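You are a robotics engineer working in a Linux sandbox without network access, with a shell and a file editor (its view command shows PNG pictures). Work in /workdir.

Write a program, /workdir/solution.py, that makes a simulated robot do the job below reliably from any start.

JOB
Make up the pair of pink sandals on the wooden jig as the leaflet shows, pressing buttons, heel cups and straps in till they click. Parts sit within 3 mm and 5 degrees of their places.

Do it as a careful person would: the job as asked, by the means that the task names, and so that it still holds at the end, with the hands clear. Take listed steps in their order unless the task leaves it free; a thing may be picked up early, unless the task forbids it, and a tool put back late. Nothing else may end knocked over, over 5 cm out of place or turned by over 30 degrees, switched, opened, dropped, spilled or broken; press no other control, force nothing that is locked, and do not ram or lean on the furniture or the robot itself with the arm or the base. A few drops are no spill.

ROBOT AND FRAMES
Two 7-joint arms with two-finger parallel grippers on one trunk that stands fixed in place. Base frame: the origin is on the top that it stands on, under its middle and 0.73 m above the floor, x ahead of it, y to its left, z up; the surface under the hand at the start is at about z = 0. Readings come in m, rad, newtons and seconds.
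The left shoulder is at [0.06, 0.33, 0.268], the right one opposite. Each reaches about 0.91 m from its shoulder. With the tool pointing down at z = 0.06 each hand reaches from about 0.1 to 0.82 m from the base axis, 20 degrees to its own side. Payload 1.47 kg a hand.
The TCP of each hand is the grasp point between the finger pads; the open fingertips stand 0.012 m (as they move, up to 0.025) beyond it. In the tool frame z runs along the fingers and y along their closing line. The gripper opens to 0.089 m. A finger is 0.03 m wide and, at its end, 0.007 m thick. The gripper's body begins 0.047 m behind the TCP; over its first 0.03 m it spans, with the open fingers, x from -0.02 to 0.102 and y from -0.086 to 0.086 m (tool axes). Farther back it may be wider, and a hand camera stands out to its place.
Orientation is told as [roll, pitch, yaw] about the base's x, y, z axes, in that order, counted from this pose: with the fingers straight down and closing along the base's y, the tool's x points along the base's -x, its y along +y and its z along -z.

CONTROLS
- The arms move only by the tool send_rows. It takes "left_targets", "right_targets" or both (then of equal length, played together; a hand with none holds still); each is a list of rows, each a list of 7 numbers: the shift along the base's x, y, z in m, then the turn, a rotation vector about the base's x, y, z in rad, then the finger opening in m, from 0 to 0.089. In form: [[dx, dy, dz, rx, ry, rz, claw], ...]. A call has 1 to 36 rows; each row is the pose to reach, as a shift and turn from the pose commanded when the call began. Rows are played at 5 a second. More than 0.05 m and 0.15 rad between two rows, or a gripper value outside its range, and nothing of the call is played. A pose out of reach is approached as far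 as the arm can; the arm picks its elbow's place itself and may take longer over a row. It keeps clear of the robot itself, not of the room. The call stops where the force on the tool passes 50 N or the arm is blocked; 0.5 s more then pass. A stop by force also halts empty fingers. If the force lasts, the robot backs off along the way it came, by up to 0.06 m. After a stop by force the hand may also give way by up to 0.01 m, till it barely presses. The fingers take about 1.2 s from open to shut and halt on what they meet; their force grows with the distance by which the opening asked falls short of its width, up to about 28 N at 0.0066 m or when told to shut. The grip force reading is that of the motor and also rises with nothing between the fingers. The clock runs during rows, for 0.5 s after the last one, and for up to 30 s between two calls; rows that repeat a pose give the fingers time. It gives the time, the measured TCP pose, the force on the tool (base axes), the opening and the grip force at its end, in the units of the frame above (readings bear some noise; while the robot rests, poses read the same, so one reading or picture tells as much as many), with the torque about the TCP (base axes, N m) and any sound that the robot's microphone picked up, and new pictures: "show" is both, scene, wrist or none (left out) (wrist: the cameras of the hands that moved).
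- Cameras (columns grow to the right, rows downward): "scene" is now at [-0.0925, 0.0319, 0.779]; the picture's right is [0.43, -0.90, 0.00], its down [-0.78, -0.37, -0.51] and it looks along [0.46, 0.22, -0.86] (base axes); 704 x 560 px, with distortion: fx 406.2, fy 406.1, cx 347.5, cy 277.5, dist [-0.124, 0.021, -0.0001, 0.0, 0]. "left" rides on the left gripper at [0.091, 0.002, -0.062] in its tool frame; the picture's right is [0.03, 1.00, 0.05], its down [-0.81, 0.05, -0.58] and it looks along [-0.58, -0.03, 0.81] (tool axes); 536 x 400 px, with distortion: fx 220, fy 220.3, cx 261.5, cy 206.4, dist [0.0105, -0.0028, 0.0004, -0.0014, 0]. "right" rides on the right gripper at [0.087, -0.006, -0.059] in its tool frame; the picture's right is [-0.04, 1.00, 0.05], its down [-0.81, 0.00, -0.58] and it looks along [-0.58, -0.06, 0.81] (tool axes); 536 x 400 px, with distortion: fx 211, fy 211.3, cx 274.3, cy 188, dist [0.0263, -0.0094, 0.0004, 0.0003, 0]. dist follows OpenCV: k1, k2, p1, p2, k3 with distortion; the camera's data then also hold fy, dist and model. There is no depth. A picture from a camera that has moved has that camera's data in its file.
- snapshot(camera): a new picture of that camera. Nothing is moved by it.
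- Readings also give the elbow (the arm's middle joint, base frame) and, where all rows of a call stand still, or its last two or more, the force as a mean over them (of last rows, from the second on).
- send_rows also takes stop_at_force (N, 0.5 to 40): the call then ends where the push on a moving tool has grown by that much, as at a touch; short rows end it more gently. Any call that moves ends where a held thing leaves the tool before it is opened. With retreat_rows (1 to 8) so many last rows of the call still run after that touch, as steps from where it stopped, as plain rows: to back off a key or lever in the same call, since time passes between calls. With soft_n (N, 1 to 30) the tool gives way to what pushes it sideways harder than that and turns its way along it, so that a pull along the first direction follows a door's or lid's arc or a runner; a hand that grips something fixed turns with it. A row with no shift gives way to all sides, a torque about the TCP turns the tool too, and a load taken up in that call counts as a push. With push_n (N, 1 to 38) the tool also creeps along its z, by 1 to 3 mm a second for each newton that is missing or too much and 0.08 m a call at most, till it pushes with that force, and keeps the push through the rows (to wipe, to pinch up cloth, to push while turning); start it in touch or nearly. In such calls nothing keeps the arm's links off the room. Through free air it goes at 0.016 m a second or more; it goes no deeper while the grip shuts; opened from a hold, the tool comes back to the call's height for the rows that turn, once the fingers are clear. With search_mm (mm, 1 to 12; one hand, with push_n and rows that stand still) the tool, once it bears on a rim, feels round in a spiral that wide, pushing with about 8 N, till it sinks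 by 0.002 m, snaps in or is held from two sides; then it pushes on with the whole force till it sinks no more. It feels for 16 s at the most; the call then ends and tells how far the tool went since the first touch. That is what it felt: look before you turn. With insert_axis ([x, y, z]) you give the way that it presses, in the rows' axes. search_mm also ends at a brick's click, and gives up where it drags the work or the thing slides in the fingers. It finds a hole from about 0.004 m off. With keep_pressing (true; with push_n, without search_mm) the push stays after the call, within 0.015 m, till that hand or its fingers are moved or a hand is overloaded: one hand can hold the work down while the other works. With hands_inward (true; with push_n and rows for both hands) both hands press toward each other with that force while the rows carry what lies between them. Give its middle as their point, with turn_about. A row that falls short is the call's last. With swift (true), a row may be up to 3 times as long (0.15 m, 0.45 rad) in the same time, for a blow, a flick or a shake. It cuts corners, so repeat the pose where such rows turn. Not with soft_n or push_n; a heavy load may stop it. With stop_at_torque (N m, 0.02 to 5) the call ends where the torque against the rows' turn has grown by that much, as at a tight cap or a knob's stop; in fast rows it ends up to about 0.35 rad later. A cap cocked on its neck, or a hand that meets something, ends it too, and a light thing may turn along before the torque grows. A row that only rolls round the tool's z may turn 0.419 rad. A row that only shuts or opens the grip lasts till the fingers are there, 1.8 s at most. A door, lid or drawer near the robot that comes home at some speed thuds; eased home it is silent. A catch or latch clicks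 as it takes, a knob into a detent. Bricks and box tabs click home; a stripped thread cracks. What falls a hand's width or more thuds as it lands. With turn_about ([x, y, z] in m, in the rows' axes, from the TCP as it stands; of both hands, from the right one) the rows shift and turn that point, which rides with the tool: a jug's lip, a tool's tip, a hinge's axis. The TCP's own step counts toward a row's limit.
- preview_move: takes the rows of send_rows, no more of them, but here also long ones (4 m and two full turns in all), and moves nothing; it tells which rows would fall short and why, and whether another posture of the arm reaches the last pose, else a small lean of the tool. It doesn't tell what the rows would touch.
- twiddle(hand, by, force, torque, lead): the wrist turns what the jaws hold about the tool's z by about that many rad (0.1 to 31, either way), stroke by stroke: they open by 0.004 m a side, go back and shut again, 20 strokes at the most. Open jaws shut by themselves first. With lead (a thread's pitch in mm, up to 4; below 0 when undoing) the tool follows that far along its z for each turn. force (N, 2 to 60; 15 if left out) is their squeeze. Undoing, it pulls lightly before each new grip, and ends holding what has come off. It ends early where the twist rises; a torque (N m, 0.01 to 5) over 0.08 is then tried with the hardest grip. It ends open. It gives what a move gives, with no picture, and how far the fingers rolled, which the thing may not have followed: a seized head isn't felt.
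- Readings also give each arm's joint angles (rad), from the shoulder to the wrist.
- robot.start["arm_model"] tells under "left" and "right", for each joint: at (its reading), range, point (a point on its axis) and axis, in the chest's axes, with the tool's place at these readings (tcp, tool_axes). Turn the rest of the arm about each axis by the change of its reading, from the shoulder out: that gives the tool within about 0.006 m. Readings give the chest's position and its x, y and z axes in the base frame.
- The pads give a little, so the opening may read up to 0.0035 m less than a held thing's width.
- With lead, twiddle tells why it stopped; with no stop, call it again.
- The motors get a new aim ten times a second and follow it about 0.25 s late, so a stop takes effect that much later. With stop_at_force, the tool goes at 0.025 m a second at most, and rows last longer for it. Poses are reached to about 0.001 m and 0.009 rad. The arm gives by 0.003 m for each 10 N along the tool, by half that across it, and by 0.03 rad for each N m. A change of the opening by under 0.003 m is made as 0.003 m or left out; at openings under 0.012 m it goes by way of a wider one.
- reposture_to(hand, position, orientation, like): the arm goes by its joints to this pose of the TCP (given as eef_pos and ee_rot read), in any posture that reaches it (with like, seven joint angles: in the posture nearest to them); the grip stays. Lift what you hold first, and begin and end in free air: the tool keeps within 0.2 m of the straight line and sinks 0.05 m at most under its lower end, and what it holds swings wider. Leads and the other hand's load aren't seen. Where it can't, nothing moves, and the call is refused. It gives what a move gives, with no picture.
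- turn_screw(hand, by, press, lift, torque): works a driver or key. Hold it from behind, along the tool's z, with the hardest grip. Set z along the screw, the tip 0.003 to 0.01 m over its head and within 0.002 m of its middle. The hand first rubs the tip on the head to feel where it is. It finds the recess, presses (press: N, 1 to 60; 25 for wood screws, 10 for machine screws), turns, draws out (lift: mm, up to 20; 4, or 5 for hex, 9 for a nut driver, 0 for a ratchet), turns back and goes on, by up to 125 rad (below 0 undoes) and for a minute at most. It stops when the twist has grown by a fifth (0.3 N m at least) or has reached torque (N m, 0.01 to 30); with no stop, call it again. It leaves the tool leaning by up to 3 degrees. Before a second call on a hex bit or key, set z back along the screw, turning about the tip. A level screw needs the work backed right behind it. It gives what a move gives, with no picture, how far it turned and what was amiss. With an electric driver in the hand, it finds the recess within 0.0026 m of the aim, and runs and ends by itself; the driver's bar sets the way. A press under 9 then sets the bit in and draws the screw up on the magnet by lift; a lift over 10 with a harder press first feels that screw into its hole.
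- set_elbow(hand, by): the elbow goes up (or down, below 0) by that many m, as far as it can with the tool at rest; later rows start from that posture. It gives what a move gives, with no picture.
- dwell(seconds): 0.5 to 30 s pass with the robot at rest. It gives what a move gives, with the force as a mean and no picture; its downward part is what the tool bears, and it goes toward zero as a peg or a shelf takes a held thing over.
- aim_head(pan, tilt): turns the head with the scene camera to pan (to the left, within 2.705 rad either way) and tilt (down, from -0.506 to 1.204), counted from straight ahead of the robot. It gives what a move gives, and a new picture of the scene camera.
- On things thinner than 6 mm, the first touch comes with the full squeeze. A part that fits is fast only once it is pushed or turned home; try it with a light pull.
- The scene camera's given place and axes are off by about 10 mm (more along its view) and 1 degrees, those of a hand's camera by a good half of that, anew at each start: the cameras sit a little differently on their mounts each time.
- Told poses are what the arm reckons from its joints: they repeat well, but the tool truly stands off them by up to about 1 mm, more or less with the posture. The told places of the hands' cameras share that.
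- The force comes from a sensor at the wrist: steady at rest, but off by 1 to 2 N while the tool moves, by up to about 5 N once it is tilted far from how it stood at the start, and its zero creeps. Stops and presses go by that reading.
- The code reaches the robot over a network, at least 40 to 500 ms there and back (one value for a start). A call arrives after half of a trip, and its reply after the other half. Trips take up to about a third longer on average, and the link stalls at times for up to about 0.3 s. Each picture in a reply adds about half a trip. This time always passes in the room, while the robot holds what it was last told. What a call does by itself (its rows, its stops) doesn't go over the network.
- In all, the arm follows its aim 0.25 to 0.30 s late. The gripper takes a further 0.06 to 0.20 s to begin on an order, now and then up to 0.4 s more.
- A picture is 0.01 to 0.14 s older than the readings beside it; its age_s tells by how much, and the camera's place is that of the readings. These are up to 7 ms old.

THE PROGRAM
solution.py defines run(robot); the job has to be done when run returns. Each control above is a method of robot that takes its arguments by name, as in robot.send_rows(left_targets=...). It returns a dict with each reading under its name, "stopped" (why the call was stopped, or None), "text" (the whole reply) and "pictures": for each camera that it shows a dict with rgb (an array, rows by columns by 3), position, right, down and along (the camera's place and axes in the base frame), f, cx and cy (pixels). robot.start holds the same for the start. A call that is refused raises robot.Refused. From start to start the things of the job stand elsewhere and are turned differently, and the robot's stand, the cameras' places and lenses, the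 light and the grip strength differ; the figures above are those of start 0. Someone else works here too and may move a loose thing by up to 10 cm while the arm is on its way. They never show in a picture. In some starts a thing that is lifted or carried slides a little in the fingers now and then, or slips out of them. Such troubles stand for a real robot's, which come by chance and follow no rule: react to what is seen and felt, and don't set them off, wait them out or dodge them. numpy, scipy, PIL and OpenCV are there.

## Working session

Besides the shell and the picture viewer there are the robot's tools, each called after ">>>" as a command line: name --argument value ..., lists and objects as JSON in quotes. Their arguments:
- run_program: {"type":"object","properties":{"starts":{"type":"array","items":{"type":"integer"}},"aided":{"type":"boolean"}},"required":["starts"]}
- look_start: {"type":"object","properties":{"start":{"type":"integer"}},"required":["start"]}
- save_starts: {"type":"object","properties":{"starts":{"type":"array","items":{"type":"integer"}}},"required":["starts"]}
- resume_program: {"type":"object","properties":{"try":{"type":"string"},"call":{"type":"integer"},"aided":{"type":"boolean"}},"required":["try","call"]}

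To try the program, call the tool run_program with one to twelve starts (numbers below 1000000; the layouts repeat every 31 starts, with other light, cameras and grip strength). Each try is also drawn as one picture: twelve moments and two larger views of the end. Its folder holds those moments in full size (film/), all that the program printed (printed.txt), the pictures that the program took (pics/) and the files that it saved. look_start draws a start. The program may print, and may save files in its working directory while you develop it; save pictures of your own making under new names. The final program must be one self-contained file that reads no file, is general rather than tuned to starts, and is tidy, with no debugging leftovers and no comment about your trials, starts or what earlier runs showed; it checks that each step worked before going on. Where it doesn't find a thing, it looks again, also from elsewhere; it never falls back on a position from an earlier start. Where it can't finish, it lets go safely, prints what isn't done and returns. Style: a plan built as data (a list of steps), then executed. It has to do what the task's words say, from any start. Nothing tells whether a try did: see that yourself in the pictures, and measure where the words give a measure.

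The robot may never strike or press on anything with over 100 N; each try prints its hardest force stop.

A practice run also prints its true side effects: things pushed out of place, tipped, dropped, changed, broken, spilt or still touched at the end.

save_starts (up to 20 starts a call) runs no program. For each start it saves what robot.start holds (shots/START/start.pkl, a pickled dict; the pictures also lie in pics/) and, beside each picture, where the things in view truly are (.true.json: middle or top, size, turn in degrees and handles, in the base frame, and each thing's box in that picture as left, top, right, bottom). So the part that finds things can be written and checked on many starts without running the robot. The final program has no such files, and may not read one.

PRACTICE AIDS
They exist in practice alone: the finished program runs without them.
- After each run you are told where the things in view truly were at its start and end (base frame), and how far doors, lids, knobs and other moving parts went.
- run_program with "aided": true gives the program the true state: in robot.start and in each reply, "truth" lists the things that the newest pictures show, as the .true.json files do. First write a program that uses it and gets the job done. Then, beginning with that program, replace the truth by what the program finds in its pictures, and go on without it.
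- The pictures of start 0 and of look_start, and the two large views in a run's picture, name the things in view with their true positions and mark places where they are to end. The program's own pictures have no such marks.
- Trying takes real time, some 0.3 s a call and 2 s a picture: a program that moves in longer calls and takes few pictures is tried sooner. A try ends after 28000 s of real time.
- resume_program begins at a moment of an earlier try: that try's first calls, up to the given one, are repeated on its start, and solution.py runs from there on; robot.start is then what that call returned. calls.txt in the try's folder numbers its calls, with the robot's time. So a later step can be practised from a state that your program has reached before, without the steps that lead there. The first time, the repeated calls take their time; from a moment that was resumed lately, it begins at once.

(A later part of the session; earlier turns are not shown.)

View /workdir/runs/014_start34/film.png

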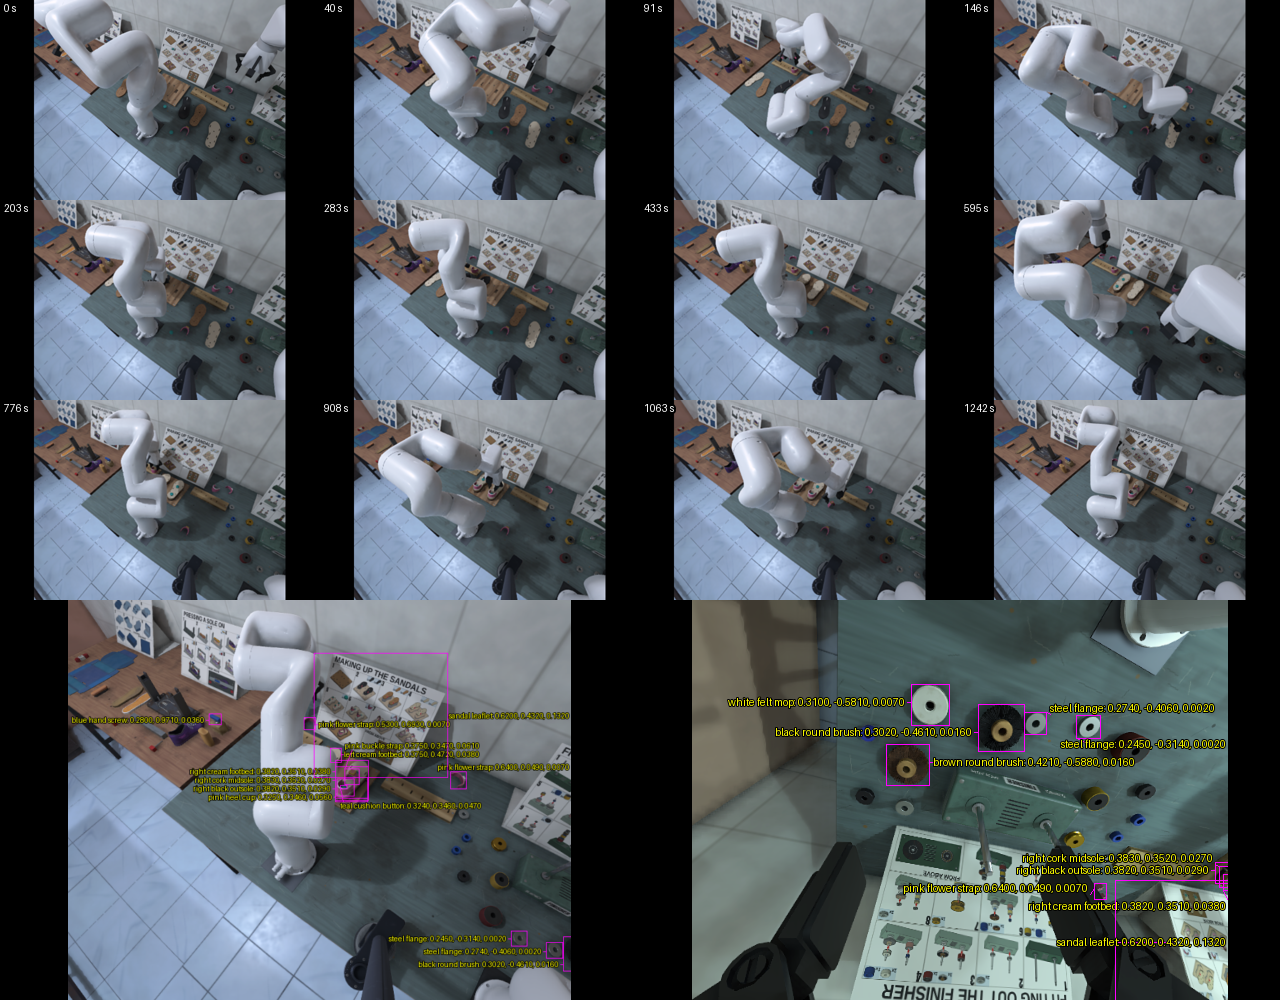

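```bash
cd /workdir && cut -c1-170 runs/014_start34/log.txt | sed 's/  */ /g' | awk 'NR>8' | grep -v -E "\] (down|aim|grip) " | head -230
```

```text
[103 t158] > stopped in row 3 (left hand): the held thing left the tool; the commanded pose is now the measured one
[103 t158] PRINT Setback: stopped in row 3 (left hand): the held thing left the tool; the commanded pose is now the measured one
[104 t158] held outsole 0.413 322 [-0.91 -1.24 7.86 34.92 69.26 -8.57]
[107 t163] > stopped in row 6 (left hand): the force on the tool changed by as much as was asked; the commanded pose now lies on the row's line, as far along as the too
[122 t178] ===== place the outsole of the left sandal
[122 t178] transfer outsole left True 1.782 [0.32 0.23 0.02] [0.37 0.47 0.01] 0.055 1.028 0.026
[125 t182] confirm outsole 0.589 257 [-0.39 -0.23 -0.26 0.21 -0.17 -1.37] vs truth [-1.14 0.57 -0.01] 0
[134 t192] held outsole 0.668 279 [ 0.38 0.65 0.33 13.78 0.71 -2.49]
[137 t198] held outsole 0.804 276 [ 0.03 0.08 0.04 7.14 1.16 -2.17]
[137 t198] confirm jig 0.846 328 [ 0.22 -0.34 -0.77 0.13 -0.18 -0.6 ]
[139 t201] held outsole 0.699 279 [ 0.08 -0.01 -0.13 2.2 0.85 -0.58]
[144 t206] in [-0.01 0.43 -0.1 -0.95 0.91 3.59] [0.6 0.1 1.6]
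[148 t210] confirm outsole 0.616 273 [-1.14 -0.43 1.02 -1.1 1.92 -0.6 ] vs truth [-1.01 0.09 0.47] 0
[148 t210] seated 1.658 [-1.17 0.05 0.9 -2.04 2.82 3. ]
[148 t210] ===== place the outsole of the right sandal
[148 t210] transfer outsole left False 2.72 [0.28 0.57 0.02] [ 0.32 0.62 -0. ] 0.006 0.467 0.026
[151 t215] confirm outsole 0.798 297 [-0.02 -0.53 -0.38 0.04 -0.05 0.01] vs truth [-0.45 -1.1 0.23] 0
[160 t225] held outsole 0.229 362 [ 7.76 -0.86 -0.6 4.77 -58.26 32.57]
[160 t225] PRINT Setback: the outsole isn't to be seen in the fingers
[161 t225] held outsole 0.241 364 [ 7.65 -0.93 -1.3 3.57 -93.12 37.51]
[161 t225] PRINT the outsole isn't to be seen in the fingers
[176 t242] ===== place the outsole of the right sandal
[176 t242] transfer outsole left False 2.732 [0.28 0.57 0.02] [ 0.32 0.62 -0. ] 0.006 0.74 0.026
[179 t245] confirm outsole 0.528 242 [ 1.4 -0.19 0.44 -0.06 0.22 -5.4 ] vs truth [ 0.58 -1. 0.72] 0
[188 t255] held outsole 0.663 251 [ -0.89 -0.16 5.53 -17.39 26.78 1.23]
[191 t262] held outsole 0.738 248 [ 0.1 -0.14 -0.08 11.18 -3.4 -0.76]
[193 t265] set -2.0 [-0.02 0.37 -1.78 -3.69 1.85 -0.75] [ 0.1 -0.1 -0.5]
[197 t269] confirm outsole 0.871 233 [ 0.71 1.2 -0.25 -0.1 0.02 8.14] vs truth [0.06 0.65 0.08] 0
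[197 t269] transfer outsole left True 1.188 [0.32 0.62 0.02] [0.38 0.35 0.01] 0.055 0.006 0.029
[200 t276] confirm outsole 0.608 263 [ 0.61 -0.64 0.57 -0.02 -0.05 -5.36] vs truth [0.67 0.02 0.66] 0
[209 t286] held outsole 0.664 325 [-0.38 0.16 1.22 -6.84 -3.21 -0.38]
[212 t289] held outsole 0.691 323 [ 0.13 -0.06 -0.03 2.93 0.02 0.15]
[212 t289] confirm jig 0.866 207 [-0.21 -0.15 -0.15 0.28 0.07 0.05]
[214 t292] held outsole 0.694 322 [-0.06 0.12 -0.07 -2.72 1.43 1.63]
[216 t295] in [ 0.42 0.08 0.14 -1.55 -4.3 -5.23] [-1.6 -0.1 3.9]
[220 t299] confirm outsole 0.638 273 [-0.29 0.09 0.19 -1.06 1.18 2.78] vs truth [ 0.21 0.27 -0.2 ] 0
[220 t299] seated 0.756 [ 0.25 0.01 0.42 -2.61 -3.13 -2.44]
[220 t299] ===== place the midsole of the left sandal
[220 t299] transfer midsole left True 1.171 [0.18 0.68 0. ] [0.37 0.47 0.02] 0.055 0.524 0.189
[223 t306] confirm midsole 0.949 229 [ 0.55 -0.73 0.76 -0.03 0.01 -1.04] vs truth [ 0.12 -0.14 -0.87] 0
[232 t316] held midsole 0.912 253 [ 0.7 -0.53 0.09 10.77 -0.85 1.55]
[235 t322] held midsole 0.854 252 [-0.01 -0.03 -0.14 -2.24 0.52 -0.39]
[235 t322] confirm outsole 0.576 256 [ 1.43 -0.11 0.27 0.22 -0.39 -6.81] vs truth [ 0.4 -0.03 0.74] 0
[237 t325] held midsole 0.625 252 [-0.15 -0.02 0.14 3.91 0.54 0.61]
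[239 t329] in [ 0.04 0.02 -0.24 0.48 3.74 -3.37] [ 0.1 -0.3 0.1]
[243 t333] confirm midsole 0.774 232 [-0.08 0.1 0.1 -0.01 -0.07 3.69] vs truth [-0.72 0.02 -0.99] 0
[243 t333] seated 0.578 [-0.14 0.06 -0.23 0.47 3.67 0.32]
[243 t333] ===== place the midsole of the right sandal
[243 t333] transfer midsole left True 1.152 [0.32 0.13 0. ] [0.38 0.35 0.02] 0.055 0.152 0.226
[246 t337] confirm midsole 0.944 232 [-0. 0.24 -0.16 0.01 -0.11 0.54] vs truth [-0.02 0.28 -0.49] 0
[255 t347] held midsole 0.912 260 [ 0.31 0.04 0.2 -3.32 -0.75 -0.36]
[258 t351] held midsole 0.655 256 [-0.14 0.08 -0.05 -0.62 3.41 0.62]
[258 t351] confirm outsole 0.688 251 [-0.03 0.58 0.76 -0.16 -0.11 7.6 ] vs truth [0.18 0.85 0.56] 0
[260 t353] held midsole 0.623 259 [ 0.03 -0.04 0.09 0.84 -1.38 0.41]
[262 t358] > stopped in row 11 (left hand): the force on the tool changed by as much as was asked; the commanded pose now lies on the row's line, as far along as the to
[262 t358] in [ 0.3 -0.01 -0.09 1.78 2.82 -2.28] [ 0.1 0.2 -0.1]
[266 t362] confirm midsole 0.813 238 [-0.35 -0.26 0.34 -0.24 1.67 -1.43] vs truth [-0.89 0.56 -0.75] 0
[266 t362] seated 0.644 [-0.1 -0.27 0.19 1.54 4.49 -3.71]
[266 t362] ===== place the footbed of the left sandal
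[266 t362] transfer footbed left True 1.5 [0.2 0.81 0. ] [0.37 0.47 0.03] 0.055 0.479 0.348
[269 t366] confirm footbed 0.904 334 [-0.04 -0.1 -0.33 -0.06 -0.3 -2.78] vs truth [-0.43 -0.1 -0.47] 0
[278 t376] held footbed 0.776 360 [ 0.89 -1.03 0.67 3.99 -1.26 -2.05]
[281 t381] held footbed 0.858 364 [ 0.01 0.03 0.01 -3.28 -0.27 -0.99]
[281 t381] confirm midsole 0.79 196 [ 0.18 0.14 -0.09 0.02 -0.07 2.77] vs truth [-0.55 0.16 -1.08] 0
[283 t384] held footbed 0.843 362 [-0.01 -0. 0.02 0.61 0.26 -0.01]
[285 t387] in [ 0.18 0.06 0.49 -3.83 -2.6 1.81] [-1. -0.9 2.8]
[289 t391] confirm footbed 0.92 347 [-0.22 -0.08 0.42 0.51 -1.67 11.64] vs truth [-0.48 0.12 -0.32] 0
[289 t391] seated 1.764 [ 0.02 -0.07 0.97 -3.31 -4.3 13.44]
[289 t391] ===== place the footbed of the right sandal
[289 t391] transfer footbed left True 1.164 [ 0.27 -0.01 0. ] [0.38 0.35 0.03] 0.055 0.377 0.083
[292 t396] confirm footbed 0.908 337 [ 0.06 -0.01 0.19 0.07 -0.05 0.1 ] vs truth [-0.13 0.02 -0.22] 0
[301 t405] held footbed 0.923 368 [ 0.41 0.73 0.71 -7.28 -3.33 1.04]
[304 t411] held footbed 0.709 368 [-0.03 0.03 0.03 0.28 -0.28 0.49]
[304 t411] confirm midsole 0.651 219 [ 0.16 0.08 0.15 -0.04 0.14 -4.57] vs truth [-0.73 0.64 -0.6 ] 0
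[306 t413] held footbed 0.776 362 [ 2.21 0.11 0.68 17.21 -22.4 13.52]
[308 t417] > stopped in row 7 (left hand): the force on the tool changed by as much as was asked; the commanded pose now lies on the row's line, as far along as the too
[308 t417] in [ 0.16 0.06 0.32 -1.9 -0.09 1.5 ] [ 0.4 -0.4 0.6]
[312 t421] confirm footbed 0.916 350 [-0.4 0.14 0.23 0.26 -0.59 9.45] vs truth [ 0.04 -0.14 -0.26] 0
[312 t421] seated 1.355 [-0.24 0.2 0.55 -1.64 -0.68 10.95]
[312 t421] ===== place the button of the left sandal
[312 t421] transfer button left False 3.06 [0.19 0.47 0. ] [ 0.38 0.23 -0. ] 0.023 29.03 30.0
[315 t427] confirm button 0.92 38 [ 0.09 -0.66 -0.03 0.41 0.04 -0. ] vs truth [-0.87 -1.12 -0.25] 0
[324 t436] held button 0.892 28 [ 0.24 -0.19 -0.02 1.94 -18.93 -0. ]
[327 t442] held button 0.774 27 [-3.46 0.13 4.58 1.29 -4. -0. ]
[329 t446] set -2.0 [ 0.25 0.29 -1.91 -1.84 -0.27 -5.07] [0. 0.1 0.1]
[333 t450] confirm button 0.882 39 [-2.42 -4.23 -0.21 -1.31 0.6 -0. ] vs truth [-0.18 0.19 -0.22] 0
[333 t450] transfer button left True 1.212 [0.37 0.22 0. ] [0.32 0.47 0.04] 0.023 0.082 0.277
[336 t457] confirm button 0.733 33 [-0.17 -0.93 -0.03 0.5 -0.13 -0. ] vs truth [-0.35 -0.74 -0.26] 0
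[345 t466] held button 0.945 26 [ 0.25 -0.04 0.26 0.8 18.49 -0. ]
[348 t470] held button 0.928 25 [-0.12 0.04 0.22 0.54 13.17 -0. ]
[348 t470] confirm footbed 0.891 401 [-0.05 0.23 -0.05 0.14 -0.05 -2.05] vs truth [-0.53 0.35 -0.37] 0
[350 t472] held button 0.931 26 [ 0.14 -0.01 -0.02 1.18 -16.04 -0. ]
[353 t475] in [-0.51 0.46 1.19 2. -0.85 -2.16] [0. 0. 0.]
[357 t479] confirm button 0.859 35 [ 0.12 -0.64 -0.77 8.83 -2.86 -0. ] vs truth [-1.04 -0.68 -1.6 ] 0
[357 t479] seated 0.688 [-0.36 -0.12 0.41 10.83 -3.7 -2.16]
[357 t479] ===== press the button of the left sandal
[365 t488] press [-0.26 0.34 1.4 ] [-2.2 -1.7 7.2]
[366 t489] press [-0.36 0.34 1.3 ] [-2.8 -1.1 10.1]
[367 t490] press [-0.36 0.24 1.2 ] [-2.1 0.1 13. ]
[368 t491] press [-0.36 0.04 1. ] [-3.4 0.6 20.8]
[369 t493] > heard: snap
[369 t493] press [-0.76 0.13 0.1 ] [-4.9 0.5 28. ]
[370 t494] ===== place the button of the left sandal
[370 t494] transfer button left False 3.121 [0.24 0.44 0. ] [ 0.38 0.23 -0. ] 0.023 15.004 15.0
[373 t501] confirm button 0.792 31 [ 0.52 -0.02 -0.06 0.04 0.24 -0. ] vs truth [-0.03 -0.27 -0.36] 0
[382 t511] held button 0.959 26 [ 0.3 0.23 0.12 1.22 -7.47 -0. ]
[386 t520] held button 0.947 27 [-0.48 0.33 0.22 -0.12 8.61 -0. ]
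[388 t523] set -2.0 [ 0.61 -0.31 -0.76 1.17 -2.9 2.92] [0.7 0.3 1.5]
[392 t527] confirm button 0.656 33 [-0.41 0.08 -0.03 -0.14 0.16 0. ] vs truth [-0.17 0.5 -0.05] 0
[392 t527] transfer button left True 1.117 [0.37 0.23 0. ] [0.39 0.47 0.04] 0.023 0.012 0.269
[395 t534] confirm button 0.639 33 [-0.3 -0.02 -0.04 0.24 -0.16 0. ] vs truth [-0.46 0.48 -0.09] 0
[404 t544] held button 0.929 26 [ 0.15 -0.22 0.25 0.26 17.66 -0. ]
[407 t548] held button 0.961 25 [-0.05 -0.03 0.2 0.98 12.32 0. ]
[407 t548] confirm footbed 0.887 333 [ 0.62 0.68 -0.16 0.13 -0.12 -6.68] vs truth [ 0.09 0.03 -0.53] 0
[409 t549] held button 0.94 26 [ 0.21 0.02 -0.05 0.68 -18.46 0. ]
[411 t552] > stopped in row 3 (left hand): the force on the tool changed by as much as was asked; the commanded pose now lies on the row's line, as far along as the too
[411 t552] in [ 0.07 0.07 4.21 0.22 -2.98 2.43] [-0.2 -0.1 0.3]
[415 t556] confirm button 0.569 35 [-0.16 0.23 -0.82 8.18 -4.03 -0. ] vs truth [0.06 0.3 1.08] 0
[415 t556] seated 3.524 [-0.01 0.3 3.39 8.4 -7.02 2.41]
[415 t556] ===== press the button of the left sandal
[423 t564] press [1.18 0.13 1.58] [-1.2 -0.2 4.4]
[424 t566] press [0.98 0.13 1.48] [0.4 0.1 8.8]
[425 t567] > heard: snap
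[425 t567] press [ 0.28 -0.17 0.48] [ 2.5 -0.7 11.8]
[426 t569] ===== place the button of the right sandal
[426 t569] transfer button right False 2.839 [0.12 0.2 0. ] [ 0.34 0.16 -0. ] 0.023 0.66 0.026
[429 t574] > right hand would fall short: row 24, 25, 26 (row 24: the arm would meet the other arm; short by 0.036 m and 0.07 rad; no clear posture reaches the last pos
[433 t580] > right hand would fall short: row 6, 7, 8, 9, 10, 11 (row 6: the arm would meet the other arm; short by 0.013 m and 0.0 rad; no clear posture reaches the la
[433 t580] PRINT Setback: the right arm finds no way down
[433 t580] ===== place the button of the right sandal
[433 t580] transfer button right False 3.147 [0.12 0.2 0. ] [ 0.38 0.23 -0. ] 0.023 14.681 15.0
[434 t580] > right hand would fall short: row 6, 7, 8, 9, 10, 11 (row 6: the arm would meet the other arm; short by 0.006 m and 0.017 rad; another posture of the arm re
[438 t586] > right hand would fall short: row 7, 8, 9, 10, 11 (row 7: the arm would meet the other arm; short by 0.029 m and 0.017 rad; another posture of the arm reach
[438 t586] PRINT Setback: the right arm finds no way down
[438 t586] ===== place the button of the right sandal
[438 t586] transfer button right False 3.097 [0.12 0.2 0. ] [ 0.34 0.16 -0. ] 0.023 0.66 0.026
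[439 t586] > right hand would fall short: row 7, 8, 9, 10, 11, 12 (row 7: the arm would meet the other arm; short by 0.022 m and 0.07 rad; no clear posture reaches the 
[443 t592] > right hand would fall short: row 6, 7, 8, 9, 10, 11 (row 6: the arm would meet the other arm; short by 0.017 m and 0.0 rad; no clear posture reaches the la
[443 t592] PRINT Setback: the right arm finds no way down
[443 t592] ===== place the button of the right sandal
[443 t592] transfer button right False 3.097 [0.12 0.2 0. ] [ 0.38 0.23 -0. ] 0.023 0.66 0.026
[444 t592] > right hand would fall short: row 16, 17, 18, 19, 20, 21, 22, 23, 24, 25, 26 (row 16: the arm would meet the other arm; short by 0.004 m and 0.035 rad; no c
[448 t601] > right hand would fall short: row 6, 7, 8, 9, 10, 11 (row 6: the arm would meet the other arm; short by 0.015 m and 0.0 rad; no clear posture reaches the la
[448 t601] PRINT Setback: the right arm finds no way down
[448 t601] ===== place the button of the right sandal
[448 t601] transfer button right False 3.131 [0.12 0.2 0. ] [ 0.38 0.23 -0. ] 0.023 0.66 0.026
[449 t601] > right hand would fall short: row 7, 8, 9, 10, 11, 12, 13, 14, 15, 16, 17 (row 7: the arm would meet the other arm; short by 0.022 m and 0.122 rad; no clear
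[453 t609] > right hand would fall short: row 7, 8, 9, 10, 11 (row 7: the arm would meet the other arm; short by 0.046 m and 0.0 rad; no clear posture reaches the last 
[453 t609] PRINT Setback: the right arm finds no way down
[453 t609] ===== place the button of the right sandal
[453 t609] transfer button right False 3.577 [0.12 0.2 0. ] [ 0.38 0.23 -0. ] 0.023 29.34 30.0
[454 t609] > right hand would fall short: row 7, 8, 9, 10, 11, 12, 13, 14 (row 7: the arm would meet the other arm; short by 0.028 m and 0.122 rad; another posture of t
[460 t618] confirm button 0.868 39 [-0.51 -0.3 0.02 0.45 1.21 -0. ] vs truth [-0.76 -0.08 0.2 ] 0
[469 t628] held button 0.641 28 [ -0.12 -0.41 -0.06 -2.95 -22.27 0. ]
[472 t635] held button 0.936 28 [ 0.1 -0.03 0.04 3.87 5.53 0. ]
[474 t638] > stopped in row 6 (right hand): the force on the tool changed by as much as was asked; the commanded pose now lies on the row's line, as far along as the to
[474 t638] set -2.0 [ 0.31 0.54 0.3 -3.94 0.56 -0.53] [-0.6 -1. 1.1]
[478 t642] confirm button 0.889 40 [ 0.39 -0.76 -0.11 0.01 1.12 0. ] vs truth [ 0.64 0.66 -0.13] 0
[478 t642] transfer button left True 1.342 [0.38 0.23 0. ] [0.32 0.35 0.04] 0.023 0.064 0.148
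[483 t653] confirm button 0.587 33 [-1.14 0.18 -0. 0.16 -0.07 -0. ] vs truth [-0.5 0.83 -0.14] 0
[492 t662] held button 0.931 26 [ 0.69 -0.39 0.23 -0.42 8.67 -0. ]
[495 t666] held button 0.898 26 [-0.09 0.02 0.22 2.01 10.09 0. ]
[495 t666] confirm footbed 0.896 399 [ 0.08 0.26 0.09 -0.08 -0.04 -1.82] vs truth [ 0.12 0.12 -0.17] 0
[497 t668] held button 0.889 26 [ 0.17 -0.03 0.06 1.46 -10.65 0. ]
[502 t672] in [ 0.37 -0.35 1.34 -6.57 1.07 -3.61] [-0.2 -0.1 0.3]
[506 t677] confirm button 0.798 35 [-0.09 -0.82 -0.72 9.47 -1.42 -0. ] vs truth [-0.7 -1.19 -1.27] 0
[506 t677] seated 1.543 [ 0.25 -1.36 0.61 2.91 -0.33 -3.61]
[506 t677] ===== press the button of the right sandal
[511 t682] press [0.19 0.37 1.07] [-1.6 -0.2 5.6]
[512 t683] press [0.19 0.17 0.97] [-2.2 3.4 9.8]
[513 t684] press [0.09 0.37 0.77] [-1.6 0.8 15.2]
[514 t686] > heard: snap
[514 t686] press [-0.11 0.47 -0.13] [-2.3 -0.4 20.3]
[515 t688] ===== place the button of the right sandal
[515 t688] transfer button right False 2.6 [0.24 0.34 0. ] [ 0.34 0.16 -0. ] 0.023 0.145 0.026
[520 t699] confirm button 0.619 33 [-0.59 0.1 -0.01 0.01 0.02 0. ] vs truth [-0.69 0.51 -0.11] 0
[529 t709] held button 0.968 26 [ 0.58 0.21 -0.01 0.42 -8.03 -0. ]
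[532 t716] held button 0.945 25 [ 0.03 0.1 0.09 -1.27 0.01 -0. ]
[534 t719] set -2.0 [ 0.05 0.75 -0.35 -0.6 -1.31 0.33] [-0.6 0.5 3.2]
[538 t723] confirm button 0.828 35 [ 0.16 0.19 -0.09 0.12 0.81 0. ] vs truth [ 0.29 0.04 -0.1 ] 0
[538 t723] transfer button left True 1.117 [0.34 0.16 0. ] [0.4 0.35 0.04] 0.023 0.047 0.152
[543 t734] confirm button 0.606 33 [-0.4 0.38 -0.02 0.04 -0.06 -0. ] vs truth [-0.11 0.42 -0.12] 0
[552 t743] held button 0.926 26 [ 0.17 -0.42 0.2 -0.44 11.33 0. ]
[555 t748] held button 0.93 26 [ 0.12 0.05 0.07 -2.75 -3.37 0. ]
[555 t748] confirm footbed 0.883 378 [ 0.25 0.03 -0.13 -0.08 0.01 3.92] vs truth [-0.64 0.15 -0.31] 0
[557 t750] held button 0.876 26 [ 0.05 0.05 0.15 -1.37 -3.98 0. ]
[560 t753] in [-0.39 0.23 1.42 -2.09 -5.67 0.21] [ 0.1 -0.6 -0.1]
[564 t757] confirm button 0.811 35 [ 0.72 -0.7 -0.81 7.51 5.31 0. ] vs truth [-0.06 -0.64 -1.46] 0
[564 t757] seated 0.99 [ 0.48 -0.52 0.61 5.42 -0.35 0.2 ]
[564 t757] ===== press the button of the right sandal
[569 t762] press [1.18 0.14 1.45] [-0.8 -0.1 4.2]
[570 t764] press [0.98 0.24 1.35] [ 1.2 -0.2 9. ]
[571 t765] press [0.78 0.14 1.25] [-0.2 0.6 15.3]
[572 t766] press [0.28 0.24 1.15] [ 1.2 -0.2 20.1]
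[573 t768] > heard: snap
[573 t768] press [ 0.48 -0.17 0.05] [ 0.5 -1.7 25.9]
[574 t770] ===== place the heel cup of the left sandal
[574 t770] transfer heel cup left True 1.388 [0.44 0.61 0.02] [0.32 0.47 0.04] 0.045 0.252 0.26
[577 t773] confirm heel cup 0.684 177 [ 0.18 -0.27 0.02 2.32 -5.91 -5.33] vs truth [ 0.29 -0.6 0.53] 0
[586 t782] held heel cup 0.78 129 [ 0.22 0.04 0.87 -5.71 12.51 -7.08]
[589 t786] held heel cup 0.792 134 [ 0.34 -0.09 -0.29 2.48 2.04 3.82]
[589 t786] confirm footbed 0.844 165 [-0.15 -0.18 0.27 0.01 0.03 1.53] vs truth [-0.06 -0.15 -0.26] 0
[591 t787] held heel cup 0.782 134 [ 0.06 0.02 -0.12 -0.14 -1.06 3.86]
[593 t790] in [ 0.52 -0.24 1.32 0.18 1.16 -0.12] [ 0. -0.3 0. ]
[597 t794] confirm heel cup 0.607 184 [ 0.07 0.45 0.48 8.36 -12.43 -0.87] vs truth [-0.23 0.47 0.85] 0
[597 t794] seated 2.354 [ 0.55 0.21 1.81 8.54 -11.26 -0.98]
[597 t794] ===== press the heel cup of the left sandal
[603 t800] press [0.7 0.22 0.27] [-0.6 -0.5 2.8]
[604 t802] press [0.4 0.42 0.07] [-0.2 -0.1 8.1]
[605 t803] press [-0.9 0.42 -0.73] [-0.3 -0.5 13. ]
[606 t804] press [-0.8 -0.08 -0.93] [-1.2 0.6 19.1]
[607 t805] > heard: snap
[607 t805] press [-0.1 -0.38 -1.73] [ 0.4 -0.6 25.6]
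[608 t807] > stopped in row 5 (left hand): the held thing left the tool; the commanded pose is now the measured one
[609 t808] ===== place the heel cup of the right sandal
[609 t808] transfer heel cup left True 1.809 [0.58 0.14 0.02] [0.32 0.35 0.04] 0.045 0.168 0.156
[610 t808] > left hand would fall short: row 15, 16, 17, 18, 19, 20, 21, 22, 23, 24, 25, 26 (row 15: the arm is stretched; short by 0.023 m and 0.0 rad; another posture
[614 t816] > left hand would fall short: row 8, 9, 10, 11, 12, 13, 14, 15, 16, 17, 18 (row 8: the arm is stretched; short by 0.071 m and 0.0 rad; another posture of the
[614 t816] PRINT Setback: the left arm finds no way down
[614 t816] ===== place the heel cup of the right sandal
[614 t816] transfer heel cup left True 2.61 [0.58 0.14 0.02] [0.32 0.35 0.04] 0.045 0.168 0.156
[615 t816] > left hand would fall short: row 8, 9, 10, 11, 12, 13, 14, 15, 16, 17, 18 (row 8: the arm is stretched; short by 0.071 m and 0.0 rad; another posture of the
[619 t821] > left hand would fall short: row 8, 9, 10, 11, 12, 13, 14, 15, 16, 17, 18 (row 8: the arm is stretched; short by 0.071 m and 0.0 rad; another posture of the
[619 t821] PRINT Setback: the left arm finds no way down
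[619 t821] ===== place the heel cup of the right sandal
[619 t821] transfer heel cup left False 2.878 [0.58 0.14 0.02] [0.35 0.2 0. ] 0.011 14.924 15.0
[622 t828] confirm heel cup 0.755 178 [ 0.05 -0.23 0.23 -1.38 1.56 -16.12] vs truth [-0.07 0.42 0.31] 0
[631 t838] held heel cup 0.747 126 [ 1.47 1.15 -0.86 7.37 21.67 3.64]
[634 t841] held heel cup 0.728 126 [ 0.04 -0.04 0.08 0.79 2.42 -2.4 ]
[636 t844] > stopped in row 6 (left hand): the force on the tool changed by as much as was asked; the commanded pose now lies on the row's line, as far along as the too
```

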